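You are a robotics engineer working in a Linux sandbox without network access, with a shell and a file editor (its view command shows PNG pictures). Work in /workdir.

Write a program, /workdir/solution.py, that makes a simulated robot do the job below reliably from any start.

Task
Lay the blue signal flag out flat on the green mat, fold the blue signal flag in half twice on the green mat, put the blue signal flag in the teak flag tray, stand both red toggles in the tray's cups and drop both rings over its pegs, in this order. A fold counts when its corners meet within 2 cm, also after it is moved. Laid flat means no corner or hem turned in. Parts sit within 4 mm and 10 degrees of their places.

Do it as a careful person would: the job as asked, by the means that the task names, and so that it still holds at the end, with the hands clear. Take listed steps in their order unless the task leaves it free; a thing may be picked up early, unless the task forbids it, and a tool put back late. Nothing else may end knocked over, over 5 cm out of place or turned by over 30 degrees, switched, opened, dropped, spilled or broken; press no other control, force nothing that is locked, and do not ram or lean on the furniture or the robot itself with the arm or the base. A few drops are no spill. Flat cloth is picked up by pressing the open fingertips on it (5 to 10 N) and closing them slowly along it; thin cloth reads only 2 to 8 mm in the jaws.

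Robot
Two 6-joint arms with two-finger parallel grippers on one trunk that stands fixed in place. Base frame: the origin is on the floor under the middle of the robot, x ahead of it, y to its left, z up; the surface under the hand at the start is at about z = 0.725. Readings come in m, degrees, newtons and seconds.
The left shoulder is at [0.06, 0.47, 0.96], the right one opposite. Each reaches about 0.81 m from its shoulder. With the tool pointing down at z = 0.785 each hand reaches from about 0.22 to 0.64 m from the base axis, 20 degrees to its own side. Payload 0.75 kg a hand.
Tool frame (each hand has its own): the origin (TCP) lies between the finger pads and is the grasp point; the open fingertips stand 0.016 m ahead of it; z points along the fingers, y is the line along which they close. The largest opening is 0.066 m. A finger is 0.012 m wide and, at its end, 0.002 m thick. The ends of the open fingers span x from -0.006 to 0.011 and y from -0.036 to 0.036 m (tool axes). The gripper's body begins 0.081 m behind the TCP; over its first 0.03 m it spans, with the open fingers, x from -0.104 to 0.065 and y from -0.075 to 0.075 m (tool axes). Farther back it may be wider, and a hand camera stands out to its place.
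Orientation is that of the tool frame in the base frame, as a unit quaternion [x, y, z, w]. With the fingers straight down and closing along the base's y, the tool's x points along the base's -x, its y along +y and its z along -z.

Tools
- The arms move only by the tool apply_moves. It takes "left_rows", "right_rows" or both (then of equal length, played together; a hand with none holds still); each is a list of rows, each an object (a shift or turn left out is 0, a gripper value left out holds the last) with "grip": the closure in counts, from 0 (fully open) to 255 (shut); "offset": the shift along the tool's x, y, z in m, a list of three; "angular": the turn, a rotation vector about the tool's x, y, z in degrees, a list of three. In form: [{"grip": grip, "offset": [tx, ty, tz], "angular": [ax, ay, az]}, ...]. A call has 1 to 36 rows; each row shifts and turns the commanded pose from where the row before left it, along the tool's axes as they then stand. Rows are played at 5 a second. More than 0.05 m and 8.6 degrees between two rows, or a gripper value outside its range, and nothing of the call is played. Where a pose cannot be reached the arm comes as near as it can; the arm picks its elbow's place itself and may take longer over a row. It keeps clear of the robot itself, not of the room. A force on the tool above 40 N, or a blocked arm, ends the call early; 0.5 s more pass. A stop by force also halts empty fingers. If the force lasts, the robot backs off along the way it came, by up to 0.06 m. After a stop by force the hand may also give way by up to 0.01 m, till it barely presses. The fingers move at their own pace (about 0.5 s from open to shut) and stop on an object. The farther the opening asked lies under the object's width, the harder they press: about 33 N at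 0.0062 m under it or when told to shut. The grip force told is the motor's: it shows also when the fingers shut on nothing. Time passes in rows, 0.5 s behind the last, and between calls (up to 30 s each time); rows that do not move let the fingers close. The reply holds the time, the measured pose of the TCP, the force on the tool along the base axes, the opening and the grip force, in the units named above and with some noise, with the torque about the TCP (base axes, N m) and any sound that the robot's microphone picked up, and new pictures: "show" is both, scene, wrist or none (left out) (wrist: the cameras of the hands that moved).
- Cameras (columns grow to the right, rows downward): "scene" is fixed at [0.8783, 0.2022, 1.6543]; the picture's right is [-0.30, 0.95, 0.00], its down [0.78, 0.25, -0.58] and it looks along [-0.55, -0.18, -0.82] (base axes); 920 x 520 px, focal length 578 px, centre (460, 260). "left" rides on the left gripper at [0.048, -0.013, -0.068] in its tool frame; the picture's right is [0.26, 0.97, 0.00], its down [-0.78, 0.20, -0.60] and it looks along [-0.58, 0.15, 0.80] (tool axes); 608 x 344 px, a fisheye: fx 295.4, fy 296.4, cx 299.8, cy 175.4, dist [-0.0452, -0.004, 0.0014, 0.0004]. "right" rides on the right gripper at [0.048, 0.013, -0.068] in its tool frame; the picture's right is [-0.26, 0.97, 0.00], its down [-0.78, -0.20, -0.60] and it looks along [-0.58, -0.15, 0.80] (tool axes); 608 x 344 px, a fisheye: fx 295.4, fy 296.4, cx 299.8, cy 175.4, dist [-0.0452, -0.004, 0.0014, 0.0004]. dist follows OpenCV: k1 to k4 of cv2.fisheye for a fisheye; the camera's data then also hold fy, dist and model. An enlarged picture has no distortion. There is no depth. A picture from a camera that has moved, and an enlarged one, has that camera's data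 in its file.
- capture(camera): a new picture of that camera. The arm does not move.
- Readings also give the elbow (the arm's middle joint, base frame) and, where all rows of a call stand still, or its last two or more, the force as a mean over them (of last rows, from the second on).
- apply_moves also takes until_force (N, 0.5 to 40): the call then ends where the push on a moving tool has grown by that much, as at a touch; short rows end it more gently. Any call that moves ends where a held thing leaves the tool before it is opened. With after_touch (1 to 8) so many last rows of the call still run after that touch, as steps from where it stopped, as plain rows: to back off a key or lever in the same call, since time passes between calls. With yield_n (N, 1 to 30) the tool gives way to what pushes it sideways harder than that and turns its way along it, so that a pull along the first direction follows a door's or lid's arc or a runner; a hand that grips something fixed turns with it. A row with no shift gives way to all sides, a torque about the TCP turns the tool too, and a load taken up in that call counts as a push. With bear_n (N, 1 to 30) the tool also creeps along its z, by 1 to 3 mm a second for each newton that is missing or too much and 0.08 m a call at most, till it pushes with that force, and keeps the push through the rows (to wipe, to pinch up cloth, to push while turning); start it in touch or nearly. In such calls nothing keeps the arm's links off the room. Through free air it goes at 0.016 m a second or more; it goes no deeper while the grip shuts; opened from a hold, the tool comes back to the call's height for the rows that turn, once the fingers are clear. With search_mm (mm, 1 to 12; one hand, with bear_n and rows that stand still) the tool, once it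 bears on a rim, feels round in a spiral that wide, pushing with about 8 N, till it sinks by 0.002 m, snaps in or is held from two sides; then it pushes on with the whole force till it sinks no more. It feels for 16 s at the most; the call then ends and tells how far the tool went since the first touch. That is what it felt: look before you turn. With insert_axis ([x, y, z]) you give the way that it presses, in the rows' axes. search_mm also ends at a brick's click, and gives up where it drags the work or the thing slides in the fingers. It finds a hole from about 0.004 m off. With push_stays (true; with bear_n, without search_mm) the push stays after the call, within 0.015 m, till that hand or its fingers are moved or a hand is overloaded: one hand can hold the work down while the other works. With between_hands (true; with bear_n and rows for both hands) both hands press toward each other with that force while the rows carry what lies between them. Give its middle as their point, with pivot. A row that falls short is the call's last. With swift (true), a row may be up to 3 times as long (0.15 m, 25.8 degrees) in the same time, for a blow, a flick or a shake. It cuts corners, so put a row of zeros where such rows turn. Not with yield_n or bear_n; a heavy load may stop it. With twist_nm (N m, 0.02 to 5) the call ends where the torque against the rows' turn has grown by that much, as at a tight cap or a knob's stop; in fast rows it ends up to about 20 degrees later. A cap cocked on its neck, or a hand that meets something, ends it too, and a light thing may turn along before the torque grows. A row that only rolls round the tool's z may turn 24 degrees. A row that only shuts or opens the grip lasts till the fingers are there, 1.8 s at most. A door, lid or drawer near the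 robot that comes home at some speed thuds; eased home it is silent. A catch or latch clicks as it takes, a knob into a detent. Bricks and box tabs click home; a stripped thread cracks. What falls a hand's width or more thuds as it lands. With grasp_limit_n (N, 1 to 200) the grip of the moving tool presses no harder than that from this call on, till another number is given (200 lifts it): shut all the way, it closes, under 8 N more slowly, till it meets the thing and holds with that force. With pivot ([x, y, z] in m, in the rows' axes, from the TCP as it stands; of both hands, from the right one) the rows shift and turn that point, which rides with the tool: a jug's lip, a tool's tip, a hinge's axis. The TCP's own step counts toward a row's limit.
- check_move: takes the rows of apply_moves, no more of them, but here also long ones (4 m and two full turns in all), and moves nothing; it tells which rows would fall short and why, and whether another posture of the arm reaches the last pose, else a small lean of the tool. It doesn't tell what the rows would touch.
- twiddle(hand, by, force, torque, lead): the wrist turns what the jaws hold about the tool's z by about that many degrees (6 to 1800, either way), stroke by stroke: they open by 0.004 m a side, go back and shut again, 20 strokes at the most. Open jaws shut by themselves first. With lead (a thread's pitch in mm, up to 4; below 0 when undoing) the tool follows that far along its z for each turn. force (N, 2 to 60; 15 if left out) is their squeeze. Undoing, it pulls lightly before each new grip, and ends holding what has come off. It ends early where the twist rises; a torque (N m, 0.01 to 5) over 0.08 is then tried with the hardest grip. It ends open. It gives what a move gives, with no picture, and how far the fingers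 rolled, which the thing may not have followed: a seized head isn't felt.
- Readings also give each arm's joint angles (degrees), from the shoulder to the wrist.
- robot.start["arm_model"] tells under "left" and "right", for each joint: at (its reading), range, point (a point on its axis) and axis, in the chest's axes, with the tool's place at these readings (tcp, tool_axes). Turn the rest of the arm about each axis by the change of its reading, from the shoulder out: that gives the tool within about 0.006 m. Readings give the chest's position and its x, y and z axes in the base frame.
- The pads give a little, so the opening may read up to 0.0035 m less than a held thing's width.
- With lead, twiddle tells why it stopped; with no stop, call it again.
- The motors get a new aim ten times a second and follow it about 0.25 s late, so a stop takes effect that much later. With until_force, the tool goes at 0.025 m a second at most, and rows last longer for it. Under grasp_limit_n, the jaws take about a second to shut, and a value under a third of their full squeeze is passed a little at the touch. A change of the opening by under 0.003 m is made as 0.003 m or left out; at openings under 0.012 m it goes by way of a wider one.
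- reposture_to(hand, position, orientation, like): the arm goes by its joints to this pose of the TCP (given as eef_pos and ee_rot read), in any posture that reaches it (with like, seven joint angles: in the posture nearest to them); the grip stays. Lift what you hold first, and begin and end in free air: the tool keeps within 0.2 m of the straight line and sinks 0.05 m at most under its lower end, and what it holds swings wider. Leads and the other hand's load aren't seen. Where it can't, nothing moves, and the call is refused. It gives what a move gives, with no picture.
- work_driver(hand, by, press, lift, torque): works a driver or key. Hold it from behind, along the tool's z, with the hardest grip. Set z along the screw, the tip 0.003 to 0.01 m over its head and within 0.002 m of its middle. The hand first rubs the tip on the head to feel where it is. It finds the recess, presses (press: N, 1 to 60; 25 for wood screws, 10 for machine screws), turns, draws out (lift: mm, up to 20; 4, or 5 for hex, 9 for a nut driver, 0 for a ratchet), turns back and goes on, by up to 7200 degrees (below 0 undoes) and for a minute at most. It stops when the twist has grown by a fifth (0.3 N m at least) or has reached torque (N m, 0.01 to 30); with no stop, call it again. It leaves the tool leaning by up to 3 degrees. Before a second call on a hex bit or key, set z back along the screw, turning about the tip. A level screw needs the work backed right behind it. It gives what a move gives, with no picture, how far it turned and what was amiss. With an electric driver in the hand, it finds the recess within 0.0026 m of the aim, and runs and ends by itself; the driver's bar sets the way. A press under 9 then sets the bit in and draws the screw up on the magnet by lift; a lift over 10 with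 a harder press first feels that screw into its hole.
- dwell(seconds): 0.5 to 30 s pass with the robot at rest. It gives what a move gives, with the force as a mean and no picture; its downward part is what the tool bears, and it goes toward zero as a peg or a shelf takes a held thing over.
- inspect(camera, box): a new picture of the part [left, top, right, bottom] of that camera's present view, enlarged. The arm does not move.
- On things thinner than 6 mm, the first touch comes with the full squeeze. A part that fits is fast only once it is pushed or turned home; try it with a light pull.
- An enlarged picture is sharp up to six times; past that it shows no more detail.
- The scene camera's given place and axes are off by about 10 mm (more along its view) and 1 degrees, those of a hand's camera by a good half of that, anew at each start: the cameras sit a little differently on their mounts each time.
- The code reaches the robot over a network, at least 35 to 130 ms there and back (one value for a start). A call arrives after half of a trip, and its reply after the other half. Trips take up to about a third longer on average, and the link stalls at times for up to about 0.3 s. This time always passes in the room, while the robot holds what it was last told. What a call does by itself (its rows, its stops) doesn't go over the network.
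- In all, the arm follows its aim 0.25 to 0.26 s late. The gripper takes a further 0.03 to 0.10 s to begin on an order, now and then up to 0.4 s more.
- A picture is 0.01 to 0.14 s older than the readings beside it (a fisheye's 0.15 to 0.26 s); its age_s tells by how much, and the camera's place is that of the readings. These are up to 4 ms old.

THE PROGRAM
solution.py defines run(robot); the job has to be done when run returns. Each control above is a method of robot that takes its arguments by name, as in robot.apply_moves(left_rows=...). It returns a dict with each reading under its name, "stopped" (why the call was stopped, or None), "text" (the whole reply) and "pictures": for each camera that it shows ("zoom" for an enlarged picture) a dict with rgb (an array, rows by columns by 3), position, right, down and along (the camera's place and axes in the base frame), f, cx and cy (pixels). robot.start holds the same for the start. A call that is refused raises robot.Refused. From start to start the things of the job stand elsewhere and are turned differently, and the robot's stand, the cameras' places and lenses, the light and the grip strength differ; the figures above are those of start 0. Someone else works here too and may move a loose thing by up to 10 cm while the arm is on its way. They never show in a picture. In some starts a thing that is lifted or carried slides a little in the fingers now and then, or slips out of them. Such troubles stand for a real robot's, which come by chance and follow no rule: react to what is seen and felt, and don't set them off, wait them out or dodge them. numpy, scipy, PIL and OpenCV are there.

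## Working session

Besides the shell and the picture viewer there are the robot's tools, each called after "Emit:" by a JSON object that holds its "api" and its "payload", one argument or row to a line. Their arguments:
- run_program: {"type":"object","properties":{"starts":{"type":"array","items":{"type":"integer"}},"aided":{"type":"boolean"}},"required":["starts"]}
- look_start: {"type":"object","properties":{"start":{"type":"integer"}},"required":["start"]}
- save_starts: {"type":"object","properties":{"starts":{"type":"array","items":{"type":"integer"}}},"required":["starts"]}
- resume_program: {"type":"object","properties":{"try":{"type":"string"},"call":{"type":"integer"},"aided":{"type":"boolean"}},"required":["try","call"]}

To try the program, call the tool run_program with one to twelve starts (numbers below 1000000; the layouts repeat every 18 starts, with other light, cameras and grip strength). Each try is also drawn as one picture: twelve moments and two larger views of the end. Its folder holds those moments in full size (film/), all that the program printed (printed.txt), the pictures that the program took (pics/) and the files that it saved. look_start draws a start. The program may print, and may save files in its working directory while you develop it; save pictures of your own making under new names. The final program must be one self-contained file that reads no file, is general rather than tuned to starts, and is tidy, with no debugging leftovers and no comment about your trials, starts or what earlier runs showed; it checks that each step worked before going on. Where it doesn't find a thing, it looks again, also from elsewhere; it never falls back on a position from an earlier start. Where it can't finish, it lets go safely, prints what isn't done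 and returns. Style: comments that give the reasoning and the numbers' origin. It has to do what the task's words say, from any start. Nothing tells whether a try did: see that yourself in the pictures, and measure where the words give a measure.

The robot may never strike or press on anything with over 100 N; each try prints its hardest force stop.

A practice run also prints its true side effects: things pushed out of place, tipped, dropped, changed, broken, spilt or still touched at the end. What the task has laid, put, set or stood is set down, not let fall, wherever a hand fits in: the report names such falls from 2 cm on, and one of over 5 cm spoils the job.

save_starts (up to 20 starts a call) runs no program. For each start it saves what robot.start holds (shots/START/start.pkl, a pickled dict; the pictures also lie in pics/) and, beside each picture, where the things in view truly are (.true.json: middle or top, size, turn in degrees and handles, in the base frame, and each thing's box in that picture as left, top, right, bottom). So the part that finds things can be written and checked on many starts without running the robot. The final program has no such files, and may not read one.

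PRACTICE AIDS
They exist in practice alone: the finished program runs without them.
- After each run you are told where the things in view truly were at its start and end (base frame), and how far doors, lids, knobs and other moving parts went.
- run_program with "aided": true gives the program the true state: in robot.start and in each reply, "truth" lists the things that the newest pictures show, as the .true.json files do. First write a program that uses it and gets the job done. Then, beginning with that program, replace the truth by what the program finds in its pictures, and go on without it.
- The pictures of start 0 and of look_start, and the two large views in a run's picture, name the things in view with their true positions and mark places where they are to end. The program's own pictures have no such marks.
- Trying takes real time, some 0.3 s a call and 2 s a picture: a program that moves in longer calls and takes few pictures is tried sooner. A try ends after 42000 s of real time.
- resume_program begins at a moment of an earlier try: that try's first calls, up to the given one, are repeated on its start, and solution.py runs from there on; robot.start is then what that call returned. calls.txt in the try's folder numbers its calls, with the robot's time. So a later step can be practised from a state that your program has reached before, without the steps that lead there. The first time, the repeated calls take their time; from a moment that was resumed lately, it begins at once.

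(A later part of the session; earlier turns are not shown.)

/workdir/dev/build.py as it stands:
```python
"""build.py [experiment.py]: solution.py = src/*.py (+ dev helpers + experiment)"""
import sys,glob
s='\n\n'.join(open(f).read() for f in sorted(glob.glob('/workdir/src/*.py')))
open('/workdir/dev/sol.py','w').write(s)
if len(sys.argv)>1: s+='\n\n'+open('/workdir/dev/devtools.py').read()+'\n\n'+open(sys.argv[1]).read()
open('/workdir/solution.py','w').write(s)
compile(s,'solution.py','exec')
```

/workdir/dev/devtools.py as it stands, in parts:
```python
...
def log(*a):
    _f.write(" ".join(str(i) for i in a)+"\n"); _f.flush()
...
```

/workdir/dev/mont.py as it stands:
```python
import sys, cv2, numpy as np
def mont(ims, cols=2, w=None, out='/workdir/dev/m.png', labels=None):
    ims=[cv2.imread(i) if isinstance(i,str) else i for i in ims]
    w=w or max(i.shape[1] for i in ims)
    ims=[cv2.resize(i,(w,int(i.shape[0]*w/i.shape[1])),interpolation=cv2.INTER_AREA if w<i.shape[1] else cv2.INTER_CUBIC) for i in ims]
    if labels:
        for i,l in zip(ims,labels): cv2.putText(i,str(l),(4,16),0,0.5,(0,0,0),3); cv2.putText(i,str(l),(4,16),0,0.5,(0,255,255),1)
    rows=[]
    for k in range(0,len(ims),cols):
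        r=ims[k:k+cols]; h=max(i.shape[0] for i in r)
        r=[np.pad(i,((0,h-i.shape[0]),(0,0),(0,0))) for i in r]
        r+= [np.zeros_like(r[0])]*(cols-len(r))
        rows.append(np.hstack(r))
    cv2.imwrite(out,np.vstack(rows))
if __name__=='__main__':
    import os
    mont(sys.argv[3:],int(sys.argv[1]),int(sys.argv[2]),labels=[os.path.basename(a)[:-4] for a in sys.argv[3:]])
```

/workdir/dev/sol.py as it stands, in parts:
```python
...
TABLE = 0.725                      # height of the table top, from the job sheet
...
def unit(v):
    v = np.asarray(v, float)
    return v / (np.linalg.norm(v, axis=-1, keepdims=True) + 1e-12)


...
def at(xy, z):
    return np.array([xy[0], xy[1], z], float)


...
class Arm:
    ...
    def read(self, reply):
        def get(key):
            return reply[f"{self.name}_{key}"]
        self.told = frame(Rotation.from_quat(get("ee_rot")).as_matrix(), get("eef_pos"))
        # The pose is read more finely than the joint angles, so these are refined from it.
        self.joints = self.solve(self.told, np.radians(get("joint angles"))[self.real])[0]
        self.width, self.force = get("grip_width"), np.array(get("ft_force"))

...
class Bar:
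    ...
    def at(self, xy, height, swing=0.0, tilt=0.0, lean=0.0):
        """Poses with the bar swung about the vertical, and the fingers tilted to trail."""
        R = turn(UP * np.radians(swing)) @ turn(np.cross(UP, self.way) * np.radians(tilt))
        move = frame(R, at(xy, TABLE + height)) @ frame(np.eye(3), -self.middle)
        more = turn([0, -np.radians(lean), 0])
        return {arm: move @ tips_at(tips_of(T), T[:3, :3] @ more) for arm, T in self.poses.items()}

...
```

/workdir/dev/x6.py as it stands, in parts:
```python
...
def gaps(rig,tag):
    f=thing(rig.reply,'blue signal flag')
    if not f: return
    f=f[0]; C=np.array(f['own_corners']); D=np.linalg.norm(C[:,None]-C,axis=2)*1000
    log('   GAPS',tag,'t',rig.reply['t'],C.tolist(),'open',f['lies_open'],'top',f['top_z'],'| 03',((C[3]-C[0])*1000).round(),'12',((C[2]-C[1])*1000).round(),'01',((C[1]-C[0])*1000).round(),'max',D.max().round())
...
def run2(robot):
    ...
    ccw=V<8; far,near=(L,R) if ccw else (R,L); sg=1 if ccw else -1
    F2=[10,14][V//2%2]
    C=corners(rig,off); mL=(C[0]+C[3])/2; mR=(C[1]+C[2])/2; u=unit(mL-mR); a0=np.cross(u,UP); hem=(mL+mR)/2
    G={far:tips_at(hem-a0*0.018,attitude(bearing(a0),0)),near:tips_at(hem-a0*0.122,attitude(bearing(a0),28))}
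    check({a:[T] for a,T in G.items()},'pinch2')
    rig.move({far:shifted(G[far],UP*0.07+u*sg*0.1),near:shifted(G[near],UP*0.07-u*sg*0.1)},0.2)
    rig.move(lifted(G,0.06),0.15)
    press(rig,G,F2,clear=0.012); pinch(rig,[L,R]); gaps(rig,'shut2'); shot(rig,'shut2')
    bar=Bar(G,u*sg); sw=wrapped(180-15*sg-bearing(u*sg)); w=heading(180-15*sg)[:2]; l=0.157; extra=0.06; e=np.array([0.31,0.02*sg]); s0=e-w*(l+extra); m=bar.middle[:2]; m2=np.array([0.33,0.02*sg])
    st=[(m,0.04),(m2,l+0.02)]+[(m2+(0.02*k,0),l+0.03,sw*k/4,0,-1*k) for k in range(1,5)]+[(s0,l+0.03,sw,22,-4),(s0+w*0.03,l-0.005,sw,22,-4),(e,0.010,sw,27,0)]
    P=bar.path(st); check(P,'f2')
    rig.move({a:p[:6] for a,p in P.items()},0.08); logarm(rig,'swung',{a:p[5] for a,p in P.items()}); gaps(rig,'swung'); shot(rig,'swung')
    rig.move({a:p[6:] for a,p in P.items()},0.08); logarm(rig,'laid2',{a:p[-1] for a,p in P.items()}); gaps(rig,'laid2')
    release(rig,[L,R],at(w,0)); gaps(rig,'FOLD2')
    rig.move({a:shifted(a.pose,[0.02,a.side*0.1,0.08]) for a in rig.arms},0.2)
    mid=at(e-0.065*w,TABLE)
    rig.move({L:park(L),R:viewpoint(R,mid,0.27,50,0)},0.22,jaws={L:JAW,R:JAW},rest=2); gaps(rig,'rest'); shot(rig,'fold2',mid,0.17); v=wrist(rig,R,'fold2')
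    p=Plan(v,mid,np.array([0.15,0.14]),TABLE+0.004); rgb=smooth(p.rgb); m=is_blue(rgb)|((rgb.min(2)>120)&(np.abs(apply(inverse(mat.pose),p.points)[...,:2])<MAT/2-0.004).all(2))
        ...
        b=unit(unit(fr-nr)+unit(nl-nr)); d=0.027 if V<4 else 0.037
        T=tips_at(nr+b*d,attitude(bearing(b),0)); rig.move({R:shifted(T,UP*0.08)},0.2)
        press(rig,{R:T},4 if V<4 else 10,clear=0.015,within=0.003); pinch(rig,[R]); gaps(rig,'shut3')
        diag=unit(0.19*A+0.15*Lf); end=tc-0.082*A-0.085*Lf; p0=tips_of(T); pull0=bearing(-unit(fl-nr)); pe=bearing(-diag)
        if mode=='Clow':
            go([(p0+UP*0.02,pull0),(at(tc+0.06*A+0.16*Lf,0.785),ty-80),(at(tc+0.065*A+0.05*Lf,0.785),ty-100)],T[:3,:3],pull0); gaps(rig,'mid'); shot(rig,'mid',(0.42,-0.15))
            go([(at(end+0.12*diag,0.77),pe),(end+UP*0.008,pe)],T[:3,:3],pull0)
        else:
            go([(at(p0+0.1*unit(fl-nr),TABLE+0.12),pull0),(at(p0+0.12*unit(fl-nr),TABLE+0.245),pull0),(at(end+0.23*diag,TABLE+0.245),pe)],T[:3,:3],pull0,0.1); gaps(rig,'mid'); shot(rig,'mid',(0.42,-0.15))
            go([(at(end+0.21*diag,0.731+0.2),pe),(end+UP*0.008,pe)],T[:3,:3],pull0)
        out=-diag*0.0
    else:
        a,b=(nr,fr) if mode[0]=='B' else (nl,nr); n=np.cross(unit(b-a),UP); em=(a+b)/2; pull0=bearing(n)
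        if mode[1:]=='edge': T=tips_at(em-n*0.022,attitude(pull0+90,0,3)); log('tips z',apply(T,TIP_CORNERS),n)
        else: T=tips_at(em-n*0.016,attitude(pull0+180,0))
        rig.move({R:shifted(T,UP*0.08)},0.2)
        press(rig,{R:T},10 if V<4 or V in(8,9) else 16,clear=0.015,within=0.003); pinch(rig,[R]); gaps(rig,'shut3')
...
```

View /workdir/dev/m.png

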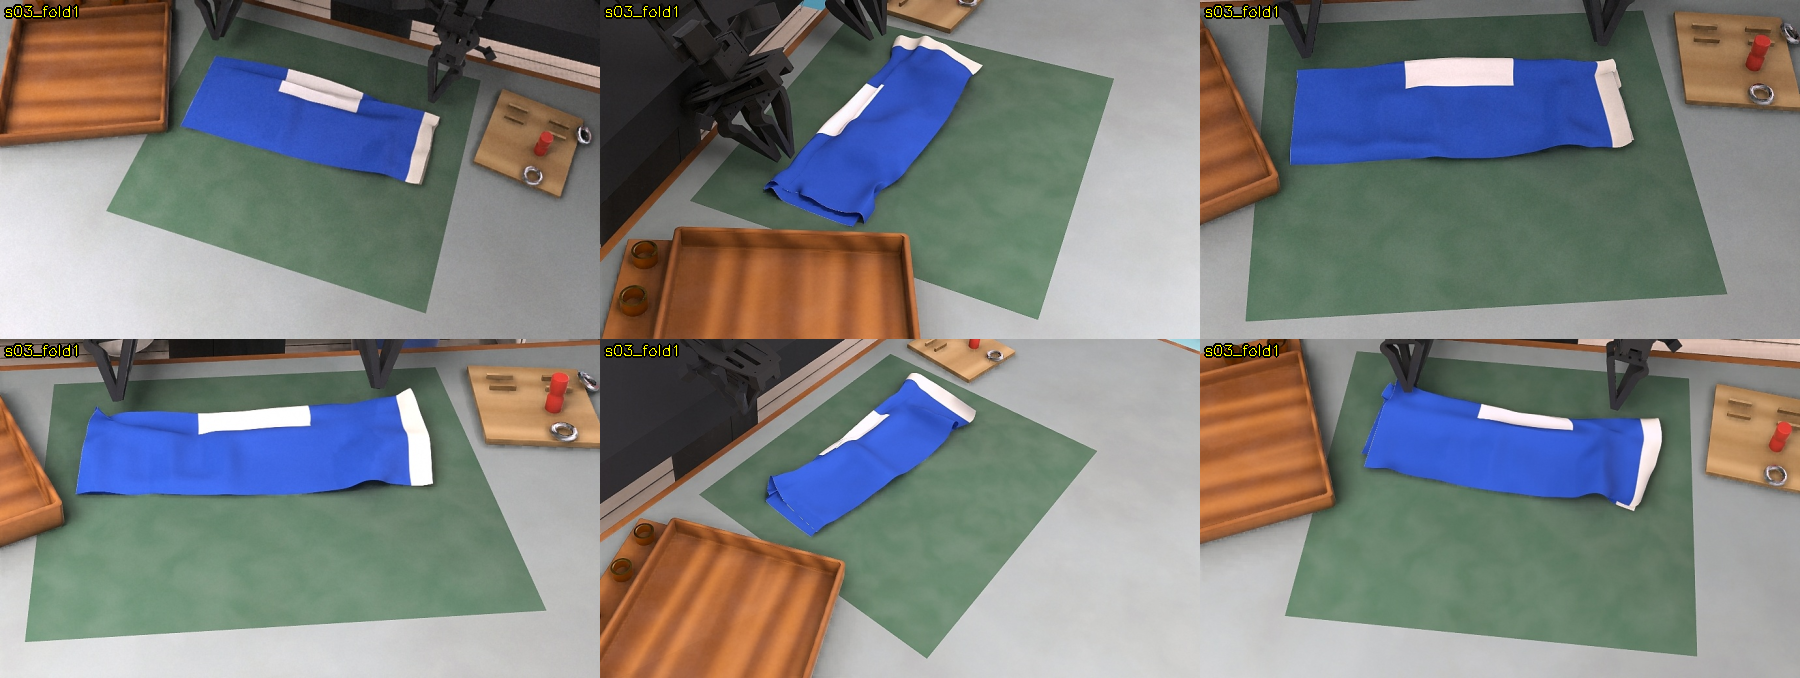

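```bash
cd /workdir; python3 - <<'E'
s=open('dev/x6.py').read()
s=s.replace("(e,0.010,sw,27,0)","(e,0.010,sw,17,0)").replace("np.array([0.31,0.02*sg])","np.array([0.285,0.025*sg])").replace("l=0.157; extra=0.06","l=0.157; extra=0.05")
s=s.replace("(at(p0+0.12*unit(fl-nr),TABLE+0.245),pull0)","(at(p0+0.1*unit(fl-nr)-[0,0.08,0],TABLE+0.235),pull0)").replace("TABLE+0.245","TABLE+0.235")
open('dev/x6.py','w').write(s)
E
python3 dev/build.py dev/x6.py; for s in 0 18 144; do python3 dev/fake.py $s | tail -2; grep -v settle /tmp/fake_start$s/log.txt | grep "reach f2\|carry" | cut -c1-260|tail -4; done
```

```text
t 101.1
   reach f2 l 0.579(0,75,52) 0.577(0,88,53) 0.578(1,89,69) 0.573(2,88,86) 0.566(3,85,103) 0.558(3,82,121) 0.571(-9,65,125) 0.539(-11,55,129) 0.418(-25,32,160)
   reach f2 r 0.499(-35,53,97) 0.525(-29,71,87) 0.490(-26,57,66) 0.469(-16,46,37) 0.471(-0,44,0) 0.497(13,51,-33) 0.474(-10,36,-28) 0.452(-15,30,-20) 0.387(-78,13,65)
   reach carry r 0.447(0,47,14) 0.442(-0,52,-81) 0.430(-0,50,-76)
   reach carry r 0.380(-0,42,-43) 0.308(-0,29,-59)
t 104.79999999999997
   reach f2 l 0.579(0,75,52) 0.577(0,88,53) 0.578(1,89,69) 0.573(2,88,86) 0.566(3,85,103) 0.558(3,82,121) 0.571(-9,65,125) 0.539(-11,55,129) 0.418(-25,32,160)
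   reach f2 r 0.499(-35,53,97) 0.525(-29,71,87) 0.490(-26,57,66) 0.469(-16,46,37) 0.471(-0,44,0) 0.497(13,51,-33) 0.474(-10,36,-28) 0.452(-15,30,-20) 0.387(-78,13,65)
   reach carry r 0.555(0,77,12) 0.530(0,85,6) 0.510(-0,82,-33)
   reach carry r 0.484(-0,75,-35) 0.308(-0,29,-59)
t 108.19999999999999
   reach f2 r 0.586(0,77,56) 0.574(0,87,56) 0.576(1,89,71) 0.571(2,87,87) 0.565(3,85,104) 0.558(3,82,121) 0.571(-9,65,125) 0.539(-11,55,129) 0.419(-25,32,160)
   reach f2 l 0.480(-37,48,96) 0.517(-29,68,85) 0.485(-25,55,63) 0.467(-15,46,34) 0.471(1,44,-1) 0.497(13,51,-33) 0.474(-10,36,-28) 0.452(-15,30,-20) 0.387(-79,13,66)
   reach carry r 0.527(-3,59,156) 0.464(1,47,77) 0.387(4,43,16) 0.365(4,42,-2)
   reach carry r 0.379(4,41,-20) 0.388(4,40,-24)
```

```bash
cd /workdir; sed -i 's/(e,0.010,sw,17,0)/(e,0.010,sw,22,-2)/' dev/x6.py; python3 dev/build.py dev/x6.py; python3 dev/fake.py 0 | tail -2; grep "reach f2" /tmp/fake_start0/log.txt | cut -c150-260
```

```text
t 101.1
7,26,173)
 0.393(-76,19,63)
```

Emit:
{"api": "run_program", "payload": {
  "starts": [0,18,36,54,72,90,108,126,144,162,180,198],
  "aided": true
}}

```text
start 0: the program ran to its end; ended at 105 s after 58 calls; force stops 0; side effects: none; picture: runs/009_start0/film.png
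truly, at the start (base frame, m): blue signal flag middle [0.416, 0.02, 0.732], its own corners [[0.277, 0.141, 0.725], [0.268, -0.113, 0.736], [0.568, -0.105, 0.725], [0.572, 0.09, 0.727]], 63% lying open; green mat top [0.415, 0.005, 0.725], turned -90.0 degrees; teak flag tray inside top [0.408, -0.359, 0.731], turned -66.0 degrees; teak flag tray middle [0.385, -0.369, 0.741], turned -66.0 degrees; flag toggle middle [0.268, 0.445, 0.747], turned 27.0 degrees; halyard ring middle [0.282, 0.4, 0.735], turned -65.0 degrees; flag toggle middle [0.329, 0.341, 0.756], turned -42.0 degrees; halyard ring middle [0.374, 0.336, 0.737], turned -177.0 degrees; toggle board middle [0.314, 0.325, 0.733], turned -98.0 degrees
truly, at the end (base frame, m): blue signal flag middle [0.387, -0.405, 0.739], its own corners [[0.455, -0.326, 0.731], [0.463, -0.329, 0.733], [0.455, -0.315, 0.731], [0.452, -0.336, 0.731]], 19% lying open; green mat top [0.415, 0.005, 0.725], turned -90.0 degrees; teak flag tray inside top [0.408, -0.359, 0.731], turned -66.0 degrees; teak flag tray middle [0.385, -0.369, 0.741], turned -66.0 degrees; flag toggle middle [0.268, 0.445, 0.747], turned 27.0 degrees; halyard ring middle [0.282, 0.4, 0.735], turned -65.0 degrees; flag toggle middle [0.329, 0.341, 0.756], turned -42.0 degrees; halyard ring middle [0.374, 0.336, 0.737], turned -177.0 degrees; toggle board middle [0.314, 0.325, 0.733], turned -98.0 degrees

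start 18: the program ran to its end; ended at 131 s after 76 calls; force stops 0; side effects: none; picture: runs/009_start18/film.png
truly, at the start (base frame, m): blue signal flag middle [0.416, 0.02, 0.732], its own corners [[0.277, 0.141, 0.725], [0.268, -0.113, 0.736], [0.568, -0.105, 0.725], [0.572, 0.09, 0.727]], 63% lying open; green mat top [0.415, 0.005, 0.725], turned -90.0 degrees; teak flag tray inside top [0.408, -0.359, 0.731], turned -66.0 degrees; teak flag tray middle [0.385, -0.369, 0.741], turned -66.0 degrees; flag toggle middle [0.268, 0.445, 0.747], turned 27.0 degrees; halyard ring middle [0.282, 0.4, 0.735], turned -65.0 degrees; flag toggle middle [0.329, 0.341, 0.756], turned -42.0 degrees; halyard ring middle [0.374, 0.336, 0.737], turned -177.0 degrees; toggle board middle [0.314, 0.325, 0.733], turned -98.0 degrees
truly, at the end (base frame, m): blue signal flag middle [0.375, 0.032, 0.739], its own corners [[0.445, 0.071, 0.726], [0.462, 0.038, 0.725], [0.411, 0.164, 0.725], [0.43, 0.075, 0.729]], 26% lying open; green mat top [0.415, 0.005, 0.725], turned -90.0 degrees; teak flag tray inside top [0.408, -0.359, 0.731], turned -66.0 degrees; teak flag tray middle [0.385, -0.369, 0.741], turned -66.0 degrees; flag toggle middle [0.268, 0.445, 0.747], turned 27.0 degrees; halyard ring middle [0.282, 0.4, 0.735], turned -65.0 degrees; flag toggle middle [0.329, 0.341, 0.756], turned -42.0 degrees; halyard ring middle [0.374, 0.336, 0.737], turned -177.0 degrees; toggle board middle [0.314, 0.325, 0.733], turned -98.0 degrees

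start 36: the program ran to its end; ended at 114 s after 65 calls; force stops 2, the hardest at 45 N; side effects: none; picture: runs/009_start36/film.png
truly, at the start (base frame, m): blue signal flag middle [0.416, 0.02, 0.732], its own corners [[0.277, 0.141, 0.725], [0.268, -0.113, 0.736], [0.568, -0.105, 0.725], [0.572, 0.09, 0.727]], 63% lying open; green mat top [0.415, 0.005, 0.725], turned -90.0 degrees; teak flag tray inside top [0.408, -0.359, 0.731], turned -66.0 degrees; teak flag tray middle [0.385, -0.369, 0.741], turned -66.0 degrees; flag toggle middle [0.268, 0.445, 0.747], turned 27.0 degrees; halyard ring middle [0.282, 0.4, 0.735], turned -65.0 degrees; flag toggle middle [0.329, 0.341, 0.756], turned -42.0 degrees; halyard ring middle [0.374, 0.336, 0.737], turned -177.0 degrees; toggle board middle [0.314, 0.325, 0.733], turned -98.0 degrees
truly, at the end (base frame, m): blue signal flag middle [0.42, -0.416, 0.74], its own corners [[0.486, -0.372, 0.733], [0.489, -0.347, 0.733], [0.478, -0.327, 0.731], [0.462, -0.317, 0.731]], 18% lying open; green mat top [0.415, 0.005, 0.725], turned -90.0 degrees; teak flag tray inside top [0.408, -0.359, 0.731], turned -66.0 degrees; teak flag tray middle [0.385, -0.369, 0.741], turned -66.0 degrees; flag toggle middle [0.268, 0.445, 0.747], turned 27.0 degrees; halyard ring middle [0.282, 0.4, 0.735], turned -65.0 degrees; flag toggle middle [0.329, 0.341, 0.756], turned -42.0 degrees; halyard ring middle [0.374, 0.336, 0.737], turned -177.0 degrees; toggle board middle [0.314, 0.325, 0.733], turned -98.0 degrees

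start 54: the program ran to its end; ended at 122 s after 61 calls; force stops 0; side effects: none; picture: runs/009_start54/film.png
truly, at the start (base frame, m): blue signal flag middle [0.416, 0.02, 0.732], its own corners [[0.277, 0.141, 0.725], [0.268, -0.113, 0.736], [0.568, -0.105, 0.725], [0.572, 0.09, 0.727]], 63% lying open; green mat top [0.415, 0.005, 0.725], turned -90.0 degrees; teak flag tray inside top [0.408, -0.359, 0.731], turned -66.0 degrees; teak flag tray middle [0.385, -0.369, 0.741], turned -66.0 degrees; flag toggle middle [0.268, 0.445, 0.747], turned 27.0 degrees; halyard ring middle [0.282, 0.4, 0.735], turned -65.0 degrees; flag toggle middle [0.329, 0.341, 0.756], turned -42.0 degrees; halyard ring middle [0.374, 0.336, 0.737], turned -177.0 degrees; toggle board middle [0.314, 0.325, 0.733], turned -98.0 degrees
truly, at the end (base frame, m): blue signal flag middle [0.424, -0.395, 0.74], its own corners [[0.469, -0.316, 0.731], [0.468, -0.351, 0.739], [0.5, -0.327, 0.731], [0.442, -0.318, 0.731]], 16% lying open; green mat top [0.415, 0.005, 0.725], turned -90.0 degrees; teak flag tray inside top [0.408, -0.359, 0.731], turned -66.0 degrees; teak flag tray middle [0.385, -0.369, 0.741], turned -66.0 degrees; flag toggle middle [0.268, 0.445, 0.747], turned 27.0 degrees; halyard ring middle [0.282, 0.4, 0.735], turned -65.0 degrees; flag toggle middle [0.329, 0.341, 0.756], turned -42.0 degrees; halyard ring middle [0.374, 0.336, 0.737], turned -177.0 degrees; toggle board middle [0.314, 0.325, 0.733], turned -98.0 degrees

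start 72: the program ran to its end; ended at 107 s after 64 calls; force stops 0; side effects: none; picture: runs/009_start72/film.png
truly, at the start (base frame, m): blue signal flag middle [0.416, 0.02, 0.732], its own corners [[0.277, 0.141, 0.725], [0.268, -0.113, 0.736], [0.568, -0.105, 0.725], [0.572, 0.09, 0.727]], 63% lying open; green mat top [0.415, 0.005, 0.725], turned -90.0 degrees; teak flag tray inside top [0.408, -0.359, 0.731], turned -66.0 degrees; teak flag tray middle [0.385, -0.369, 0.741], turned -66.0 degrees; flag toggle middle [0.268, 0.445, 0.747], turned 27.0 degrees; halyard ring middle [0.282, 0.4, 0.735], turned -65.0 degrees; flag toggle middle [0.329, 0.341, 0.756], turned -42.0 degrees; halyard ring middle [0.374, 0.336, 0.737], turned -177.0 degrees; toggle board middle [0.314, 0.325, 0.733], turned -98.0 degrees
truly, at the end (base frame, m): blue signal flag middle [0.385, -0.347, 0.742], its own corners [[0.447, -0.179, 0.74], [0.399, -0.403, 0.732], [0.416, -0.407, 0.731], [0.442, -0.195, 0.78]], 32% lying open; green mat top [0.415, 0.005, 0.725], turned -90.0 degrees; teak flag tray inside top [0.408, -0.359, 0.731], turned -66.0 degrees; teak flag tray middle [0.385, -0.369, 0.741], turned -66.0 degrees; flag toggle middle [0.268, 0.445, 0.747], turned 27.0 degrees; halyard ring middle [0.282, 0.4, 0.735], turned -65.0 degrees; flag toggle middle [0.329, 0.341, 0.756], turned -42.0 degrees; halyard ring middle [0.374, 0.336, 0.737], turned -177.0 degrees; toggle board middle [0.314, 0.325, 0.733], turned -98.0 degrees

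start 90: the program ran to its end; ended at 125 s after 71 calls; force stops 0; side effects: none; picture: runs/009_start90/film.png
truly, at the start (base frame, m): blue signal flag middle [0.416, 0.02, 0.732], its own corners [[0.277, 0.141, 0.725], [0.268, -0.113, 0.736], [0.568, -0.105, 0.725], [0.572, 0.09, 0.727]], 63% lying open; green mat top [0.415, 0.005, 0.725], turned -90.0 degrees; teak flag tray inside top [0.408, -0.359, 0.731], turned -66.0 degrees; teak flag tray middle [0.385, -0.369, 0.741], turned -66.0 degrees; flag toggle middle [0.268, 0.445, 0.747], turned 27.0 degrees; halyard ring middle [0.282, 0.4, 0.735], turned -65.0 degrees; flag toggle middle [0.329, 0.341, 0.756], turned -42.0 degrees; halyard ring middle [0.374, 0.336, 0.737], turned -177.0 degrees; toggle board middle [0.314, 0.325, 0.733], turned -98.0 degrees
truly, at the end (base frame, m): blue signal flag middle [0.349, 0.021, 0.732], its own corners [[0.417, 0.063, 0.725], [0.44, 0.076, 0.726], [0.44, 0.104, 0.725], [0.384, 0.076, 0.726]], 21% lying open; green mat top [0.415, 0.005, 0.725], turned -90.0 degrees; teak flag tray inside top [0.408, -0.359, 0.731], turned -66.0 degrees; teak flag tray middle [0.385, -0.369, 0.741], turned -66.0 degrees; flag toggle middle [0.268, 0.445, 0.747], turned 27.0 degrees; halyard ring middle [0.282, 0.4, 0.735], turned -65.0 degrees; flag toggle middle [0.329, 0.341, 0.756], turned -42.0 degrees; halyard ring middle [0.374, 0.336, 0.737], turned -177.0 degrees; toggle board middle [0.314, 0.325, 0.733], turned -98.0 degrees

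start 108: the program ran to its end; ended at 130 s after 79 calls; force stops 0; side effects: none; picture: runs/009_start108/film.png
truly, at the start (base frame, m): blue signal flag middle [0.416, 0.02, 0.732], its own corners [[0.277, 0.141, 0.725], [0.268, -0.113, 0.736], [0.568, -0.105, 0.725], [0.572, 0.09, 0.727]], 63% lying open; green mat top [0.415, 0.005, 0.725], turned -90.0 degrees; teak flag tray inside top [0.408, -0.359, 0.731], turned -66.0 degrees; teak flag tray middle [0.385, -0.369, 0.741], turned -66.0 degrees; flag toggle middle [0.268, 0.445, 0.747], turned 27.0 degrees; halyard ring middle [0.282, 0.4, 0.735], turned -65.0 degrees; flag toggle middle [0.329, 0.341, 0.756], turned -42.0 degrees; halyard ring middle [0.374, 0.336, 0.737], turned -177.0 degrees; toggle board middle [0.314, 0.325, 0.733], turned -98.0 degrees
truly, at the end (base frame, m): blue signal flag middle [0.332, 0.032, 0.729], its own corners [[0.361, 0.211, 0.725], [0.401, -0.153, 0.725], [0.41, -0.143, 0.725], [0.382, 0.222, 0.734]], 41% lying open; green mat top [0.415, 0.005, 0.725], turned -90.0 degrees; teak flag tray inside top [0.408, -0.359, 0.731], turned -66.0 degrees; teak flag tray middle [0.385, -0.369, 0.741], turned -66.0 degrees; flag toggle middle [0.268, 0.445, 0.747], turned 27.0 degrees; halyard ring middle [0.282, 0.4, 0.735], turned -65.0 degrees; flag toggle middle [0.329, 0.341, 0.756], turned -42.0 degrees; halyard ring middle [0.374, 0.336, 0.737], turned -177.0 degrees; toggle board middle [0.314, 0.325, 0.733], turned -98.0 degrees

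start 126: the program ran to its end; ended at 119 s after 61 calls; force stops 0; side effects: none; picture: runs/009_start126/film.png
truly, at the start (base frame, m): blue signal flag middle [0.416, 0.02, 0.732], its own corners [[0.277, 0.141, 0.725], [0.268, -0.113, 0.736], [0.568, -0.105, 0.725], [0.572, 0.09, 0.727]], 63% lying open; green mat top [0.415, 0.005, 0.725], turned -90.0 degrees; teak flag tray inside top [0.408, -0.359, 0.731], turned -66.0 degrees; teak flag tray middle [0.385, -0.369, 0.741], turned -66.0 degrees; flag toggle middle [0.268, 0.445, 0.747], turned 27.0 degrees; halyard ring middle [0.282, 0.4, 0.735], turned -65.0 degrees; flag toggle middle [0.329, 0.341, 0.756], turned -42.0 degrees; halyard ring middle [0.374, 0.336, 0.737], turned -177.0 degrees; toggle board middle [0.314, 0.325, 0.733], turned -98.0 degrees
truly, at the end (base frame, m): blue signal flag middle [0.395, -0.321, 0.74], its own corners [[0.413, -0.143, 0.727], [0.447, -0.432, 0.733], [0.479, -0.452, 0.761], [0.399, -0.147, 0.739]], 34% lying open; green mat top [0.415, 0.005, 0.725], turned -90.0 degrees; teak flag tray inside top [0.408, -0.359, 0.731], turned -66.0 degrees; teak flag tray middle [0.385, -0.369, 0.741], turned -66.0 degrees; flag toggle middle [0.268, 0.445, 0.747], turned 27.0 degrees; halyard ring middle [0.282, 0.4, 0.735], turned -65.0 degrees; flag toggle middle [0.329, 0.341, 0.756], turned -42.0 degrees; halyard ring middle [0.374, 0.336, 0.737], turned -177.0 degrees; toggle board middle [0.314, 0.325, 0.733], turned -98.0 degrees

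start 144: the program ran to its end; ended at 125 s after 71 calls; force stops 0; side effects: none; picture: runs/009_start144/film.png
truly, at the start (base frame, m): blue signal flag middle [0.416, 0.02, 0.732], its own corners [[0.277, 0.141, 0.725], [0.268, -0.113, 0.736], [0.568, -0.105, 0.725], [0.572, 0.09, 0.727]], 63% lying open; green mat top [0.415, 0.005, 0.725], turned -90.0 degrees; teak flag tray inside top [0.408, -0.359, 0.731], turned -66.0 degrees; teak flag tray middle [0.385, -0.369, 0.741], turned -66.0 degrees; flag toggle middle [0.268, 0.445, 0.747], turned 27.0 degrees; halyard ring middle [0.282, 0.4, 0.735], turned -65.0 degrees; flag toggle middle [0.329, 0.341, 0.756], turned -42.0 degrees; halyard ring middle [0.374, 0.336, 0.737], turned -177.0 degrees; toggle board middle [0.314, 0.325, 0.733], turned -98.0 degrees
truly, at the end (base frame, m): blue signal flag middle [0.412, -0.406, 0.741], its own corners [[0.414, -0.316, 0.736], [0.403, -0.31, 0.748], [0.49, -0.307, 0.734], [0.409, -0.313, 0.746]], 21% lying open; green mat top [0.415, 0.005, 0.725], turned -90.0 degrees; teak flag tray inside top [0.408, -0.359, 0.731], turned -66.0 degrees; teak flag tray middle [0.385, -0.369, 0.741], turned -66.0 degrees; flag toggle middle [0.268, 0.445, 0.747], turned 27.0 degrees; halyard ring middle [0.282, 0.4, 0.735], turned -65.0 degrees; flag toggle middle [0.329, 0.341, 0.756], turned -42.0 degrees; halyard ring middle [0.374, 0.336, 0.737], turned -177.0 degrees; toggle board middle [0.314, 0.325, 0.733], turned -98.0 degrees

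start 162: the program ran to its end; ended at 129 s after 73 calls; force stops 0; side effects: none; picture: runs/009_start162/film.png
truly, at the start (base frame, m): blue signal flag middle [0.416, 0.02, 0.732], its own corners [[0.277, 0.141, 0.725], [0.268, -0.113, 0.736], [0.568, -0.105, 0.725], [0.572, 0.09, 0.727]], 63% lying open; green mat top [0.415, 0.005, 0.725], turned -90.0 degrees; teak flag tray inside top [0.408, -0.359, 0.731], turned -66.0 degrees; teak flag tray middle [0.385, -0.369, 0.741], turned -66.0 degrees; flag toggle middle [0.268, 0.445, 0.747], turned 27.0 degrees; halyard ring middle [0.282, 0.4, 0.735], turned -65.0 degrees; flag toggle middle [0.329, 0.341, 0.756], turned -42.0 degrees; halyard ring middle [0.374, 0.336, 0.737], turned -177.0 degrees; toggle board middle [0.314, 0.325, 0.733], turned -98.0 degrees
truly, at the end (base frame, m): blue signal flag middle [0.417, -0.386, 0.741], its own corners [[0.457, -0.302, 0.735], [0.432, -0.302, 0.734], [0.458, -0.295, 0.732], [0.472, -0.3, 0.737]], 16% lying open; green mat top [0.415, 0.005, 0.725], turned -90.0 degrees; teak flag tray inside top [0.408, -0.359, 0.731], turned -66.0 degrees; teak flag tray middle [0.385, -0.369, 0.741], turned -66.0 degrees; flag toggle middle [0.268, 0.445, 0.747], turned 27.0 degrees; halyard ring middle [0.282, 0.4, 0.735], turned -65.0 degrees; flag toggle middle [0.329, 0.341, 0.756], turned -42.0 degrees; halyard ring middle [0.374, 0.336, 0.737], turned -177.0 degrees; toggle board middle [0.314, 0.325, 0.733], turned -98.0 degrees

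start 180: the program ran to its end; ended at 119 s after 75 calls; force stops 2, the hardest at 45 N; side effects: none; picture: runs/009_start180/film.png
truly, at the start (base frame, m): blue signal flag middle [0.416, 0.02, 0.732], its own corners [[0.277, 0.141, 0.725], [0.268, -0.113, 0.736], [0.568, -0.105, 0.725], [0.572, 0.09, 0.727]], 63% lying open; green mat top [0.415, 0.005, 0.725], turned -90.0 degrees; teak flag tray inside top [0.408, -0.359, 0.731], turned -66.0 degrees; teak flag tray middle [0.385, -0.369, 0.741], turned -66.0 degrees; flag toggle middle [0.268, 0.445, 0.747], turned 27.0 degrees; halyard ring middle [0.282, 0.4, 0.735], turned -65.0 degrees; flag toggle middle [0.329, 0.341, 0.756], turned -42.0 degrees; halyard ring middle [0.374, 0.336, 0.737], turned -177.0 degrees; toggle board middle [0.314, 0.325, 0.733], turned -98.0 degrees
truly, at the end (base frame, m): blue signal flag middle [0.33, -0.025, 0.732], its own corners [[0.425, -0.07, 0.725], [0.431, -0.025, 0.728], [0.363, -0.077, 0.725], [0.436, -0.065, 0.735]], 22% lying open; green mat top [0.415, 0.005, 0.725], turned -90.0 degrees; teak flag tray inside top [0.408, -0.359, 0.731], turned -66.0 degrees; teak flag tray middle [0.385, -0.369, 0.741], turned -66.0 degrees; flag toggle middle [0.268, 0.445, 0.747], turned 27.0 degrees; halyard ring middle [0.282, 0.4, 0.735], turned -65.0 degrees; flag toggle middle [0.329, 0.341, 0.756], turned -42.0 degrees; halyard ring middle [0.374, 0.336, 0.737], turned -177.0 degrees; toggle board middle [0.314, 0.325, 0.733], turned -98.0 degrees

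start 198: the program ran to its end; ended at 131 s after 67 calls; force stops 0; side effects: none; picture: runs/009_start198/film.png
truly, at the start (base frame, m): blue signal flag middle [0.416, 0.02, 0.732], its own corners [[0.277, 0.141, 0.725], [0.268, -0.113, 0.736], [0.568, -0.105, 0.725], [0.572, 0.09, 0.727]], 63% lying open; green mat top [0.415, 0.005, 0.725], turned -90.0 degrees; teak flag tray inside top [0.408, -0.359, 0.731], turned -66.0 degrees; teak flag tray middle [0.385, -0.369, 0.741], turned -66.0 degrees; flag toggle middle [0.268, 0.445, 0.747], turned 27.0 degrees; halyard ring middle [0.282, 0.4, 0.735], turned -65.0 degrees; flag toggle middle [0.329, 0.341, 0.756], turned -42.0 degrees; halyard ring middle [0.374, 0.336, 0.737], turned -177.0 degrees; toggle board middle [0.314, 0.325, 0.733], turned -98.0 degrees
truly, at the end (base frame, m): blue signal flag middle [0.416, -0.389, 0.74], its own corners [[0.456, -0.304, 0.743], [0.419, -0.313, 0.745], [0.457, -0.302, 0.751], [0.467, -0.303, 0.741]], 17% lying open; green mat top [0.415, 0.005, 0.725], turned -90.0 degrees; teak flag tray inside top [0.408, -0.359, 0.731], turned -66.0 degrees; teak flag tray middle [0.385, -0.369, 0.741], turned -66.0 degrees; flag toggle middle [0.268, 0.445, 0.747], turned 27.0 degrees; halyard ring middle [0.282, 0.4, 0.735], turned -65.0 degrees; flag toggle middle [0.329, 0.341, 0.756], turned -42.0 degrees; halyard ring middle [0.374, 0.336, 0.737], turned -177.0 degrees; toggle board middle [0.314, 0.325, 0.733], turned -98.0 degrees
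```

```bash
cd /workdir; cat > dev/gaps.sh <<'E'
#!/bin/bash
# usage: gaps.sh RUN TAGS
for d in $(ls -d runs/$1_start* | sort -t t -k3 -n); do echo "== $d"; grep -E "GAPS ($2) |^mode" $d/log.txt | sed -E 's/ t [0-9.]+ \[\[.*\]\] open/ open/; s/\[ +/[/g; s/  +/ /g; s/\. /,/g; s/\.\]/]/g'; done
E
chmod +x dev/gaps.sh; dev/gaps.sh 009 "FLAT|FLAT2|FOLD1|FOLD2|TRAY"; python3 dev/mont.py 4 480 runs/009_start{0,18,36,54,72,90,108,126,144,162,180,198}/s*fold2r.jpg
```

```text
== runs/009_start0
 GAPS FLAT open 1.0 top 0.74 | 03 [294,-2,12] 12 [298,0,-11] 01 [0,-374,11] max 478.0
 GAPS FOLD1 open 0.46 top 0.754 | 03 [-2,0,10] 12 [9,4,0] 01 [-3,-376,-5] max 376.0
 GAPS FOLD2 open 0.21 top 0.757 | 03 [-31,-5,0] 12 [-3,13,0] 01 [4,3,0] max 38.0
mode Clow
 GAPS TRAY open 0.19 top 0.759 | 03 [-3,-10,0] 12 [-8,14,-2] 01 [8,-3,2] max 21.0
== runs/009_start18
 GAPS FLAT open 0.92 top 0.743 | 03 [267,-14,17] 12 [290,-12,-12] 01 [-29,-367,12] max 461.0
 GAPS FLAT2 open 0.93 top 0.74 | 03 [263,-15,10] 12 [289,-15,-13] 01 [-31,-368,13] max 462.0
 GAPS FOLD1 open 0.44 top 0.757 | 03 [-5,5,10] 12 [20,10,-1] 01 [8,-379,-1] max 384.0
 GAPS FOLD2 open 0.27 top 0.777 | 03 [-15,4,5] 12 [-51,125,0] 01 [16,-33,-1] max 135.0
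mode Cfull
 GAPS TRAY open 0.26 top 0.777 | 03 [-15,4,3] 12 [-51,126,0] 01 [17,-33,-1] max 136.0
== runs/009_start36
 GAPS FLAT open 0.97 top 0.744 | 03 [277,-4,15] 12 [293,-5,-11] 01 [-12,-369,11] max 468.0
 GAPS FOLD1 open 0.45 top 0.75 | 03 [47,13,11] 12 [25,13,-2] 01 [56,-367,2] max 380.0
 GAPS FOLD2 open 0.22 top 0.761 | 03 [-30,47,-21] 12 [-2,19,1] 01 [17,21,-3] max 60.0
mode Bedge
 GAPS TRAY open 0.18 top 0.77 | 03 [-24,55,-2] 12 [-11,20,-2] 01 [3,25,0] max 60.0
== runs/009_start54
 GAPS FLAT open 0.95 top 0.745 | 03 [275,-7,15] 12 [285,-4,-10] 01 [-11,-371,10] max 464.0
 GAPS FOLD1 open 0.44 top 0.75 | 03 [-10,5,13] 12 [38,-4,0] 01 [-16,-363,0] max 374.0
 GAPS FOLD2 open 0.22 top 0.754 | 03 [-30,-3,0] 12 [34,29,-8] 01 [-13,-31,8] max 51.0
mode Balong
 GAPS TRAY open 0.16 top 0.763 | 03 [-27,-2,0] 12 [32,24,-8] 01 [-1,-35,8] max 59.0
== runs/009_start72
 GAPS FLAT open 1.0 top 0.737 | 03 [300,-2,12] 12 [299,-2,-11] 01 [3,-373,11] max 481.0
 GAPS FOLD1 open 0.45 top 0.753 | 03 [1,-19,25] 12 [8,-1,0] 01 [0,-377,0] max 378.0
 GAPS FOLD2 open 0.44 top 0.749 | 03 [1,-16,24] 12 [8,1,0] 01 [4,-361,0] max 361.0
mode Clow
 GAPS TRAY open 0.32 top 0.78 | 03 [-5,-16,40] 12 [17,-4,-1] 01 [-48,-224,-8] max 230.0
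== runs/009_start90
 GAPS FLAT open 0.99 top 0.75 | 03 [296,-19,12] 12 [300,-1,-11] 01 [-2,-375,11] max 480.0
 GAPS FLAT2 open 0.96 top 0.742 | 03 [279,-3,10] 12 [288,-4,-12] 01 [-3,-373,12] max 473.0
 GAPS FOLD1 open 0.47 top 0.753 | 03 [14,-3,8] 12 [20,0,0] 01 [12,-377,-3] max 378.0
 GAPS FOLD2 open 0.21 top 0.76 | 03 [-33,13,1] 12 [0,28,-1] 01 [23,13,1] max 63.0
mode Cfull
 GAPS TRAY open 0.21 top 0.76 | 03 [-33,13,1] 12 [0,28,-1] 01 [23,13,1] max 63.0
== runs/009_start108
 GAPS FLAT open 0.84 top 0.747 | 03 [249,-4,16] 12 [280,-30,-12] 01 [-40,-338,12] max 442.0
 GAPS FLAT2 open 0.84 top 0.744 | 03 [243,-11,8] 12 [278,-32,-12] 01 [-46,-343,12] max 441.0
 GAPS FOLD1 open 0.41 top 0.756 | 03 [21,12,9] 12 [6,7,0] 01 [38,-366,0] max 378.0
 GAPS FOLD2 open 0.41 top 0.742 | 03 [21,11,9] 12 [9,11,0] 01 [42,-364,0] max 376.0
mode Bedge
 GAPS TRAY open 0.41 top 0.742 | 03 [21,11,9] 12 [9,10,0] 01 [40,-364,0] max 376.0
== runs/009_start126
 GAPS FLAT open 1.0 top 0.737 | 03 [300,-3,12] 12 [300,-3,-10] 01 [1,-373,10] max 482.0
 GAPS FOLD1 open 0.44 top 0.75 | 03 [-7,-3,15] 12 [1,4,1] 01 [-6,-377,-1] max 377.0
 GAPS FOLD2 open 0.43 top 0.74 | 03 [-12,0,14] 12 [-2,3,1] 01 [5,-360,-1] max 361.0
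mode Balong
 GAPS TRAY open 0.34 top 0.763 | 03 [-14,-4,12] 12 [32,-20,28] 01 [34,-289,6] max 318.0
== runs/009_start144
 GAPS FLAT open 0.88 top 0.746 | 03 [263,-2,16] 12 [277,-21,-17] 01 [-20,-348,17] max 450.0
 GAPS FLAT2 open 0.88 top 0.746 | 03 [260,-8,11] 12 [276,-23,-17] 01 [-24,-351,17] max 451.0
 GAPS FOLD1 open 0.45 top 0.753 | 03 [0,6,11] 12 [36,12,2] 01 [7,-375,-3] max 381.0
 GAPS FOLD2 open 0.22 top 0.763 | 03 [16,11,9] 12 [1,-83,-4] 01 [-2,42,-7] max 83.0
mode Aedge
 GAPS TRAY open 0.21 top 0.774 | 03 [-5,3,10] 12 [87,3,-14] 01 [-11,6,12] max 88.0
== runs/009_start162
 GAPS FLAT open 0.95 top 0.743 | 03 [276,-6,13] 12 [286,-5,-13] 01 [-9,-368,13] max 465.0
 GAPS FLAT2 open 0.95 top 0.742 | 03 [273,-4,10] 12 [286,-9,-12] 01 [-12,-369,12] max 467.0
 GAPS FOLD1 open 0.49 top 0.755 | 03 [18,-2,8] 12 [23,-1,1] 01 [-18,-377,2] max 378.0
 GAPS FOLD2 open 0.21 top 0.751 | 03 [6,-14,1] 12 [-82,-59,-9] 01 [-2,35,3] max 101.0
mode Aalong
 GAPS TRAY open 0.16 top 0.77 | 03 [15,2,2] 12 [26,7,-2] 01 [-25,0,-1] max 40.0
== runs/009_start180
 GAPS FLAT open 0.92 top 0.744 | 03 [266,-18,16] 12 [286,-17,-11] 01 [-33,-367,11] max 460.0
 GAPS FLAT2 open 0.92 top 0.74 | 03 [263,-15,11] 12 [285,-20,-11] 01 [-36,-366,11] max 461.0
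 GAPS FOLD1 open 0.46 top 0.753 | 03 [2,9,13] 12 [26,7,-1] 01 [8,-370,0] max 379.0
 GAPS FOLD2 open 0.21 top 0.768 | 03 [15,8,10] 12 [-70,-45,-3] 01 [8,42,3] max 83.0
mode Aedge
 GAPS TRAY open 0.22 top 0.752 | 03 [11,5,10] 12 [-68,-52,-3] 01 [6,45,3] max 86.0
== runs/009_start198
 GAPS FLAT open 1.0 top 0.742 | 03 [294,-5,12] 12 [299,-6,-13] 01 [-6,-373,13] max 479.0
 GAPS FOLD1 open 0.5 top 0.748 | 03 [11,2,12] 12 [44,-9,0] 01 [-28,-362,-3] max 373.0
 GAPS FOLD2 open 0.21 top 0.759 | 03 [9,-6,7] 12 [-44,-45,-8] 01 [-4,43,4] max 63.0
mode Aalong
 GAPS TRAY open 0.17 top 0.77 | 03 [11,1,-2] 12 [38,11,6] 01 [-37,-9,2] max 49.0
```

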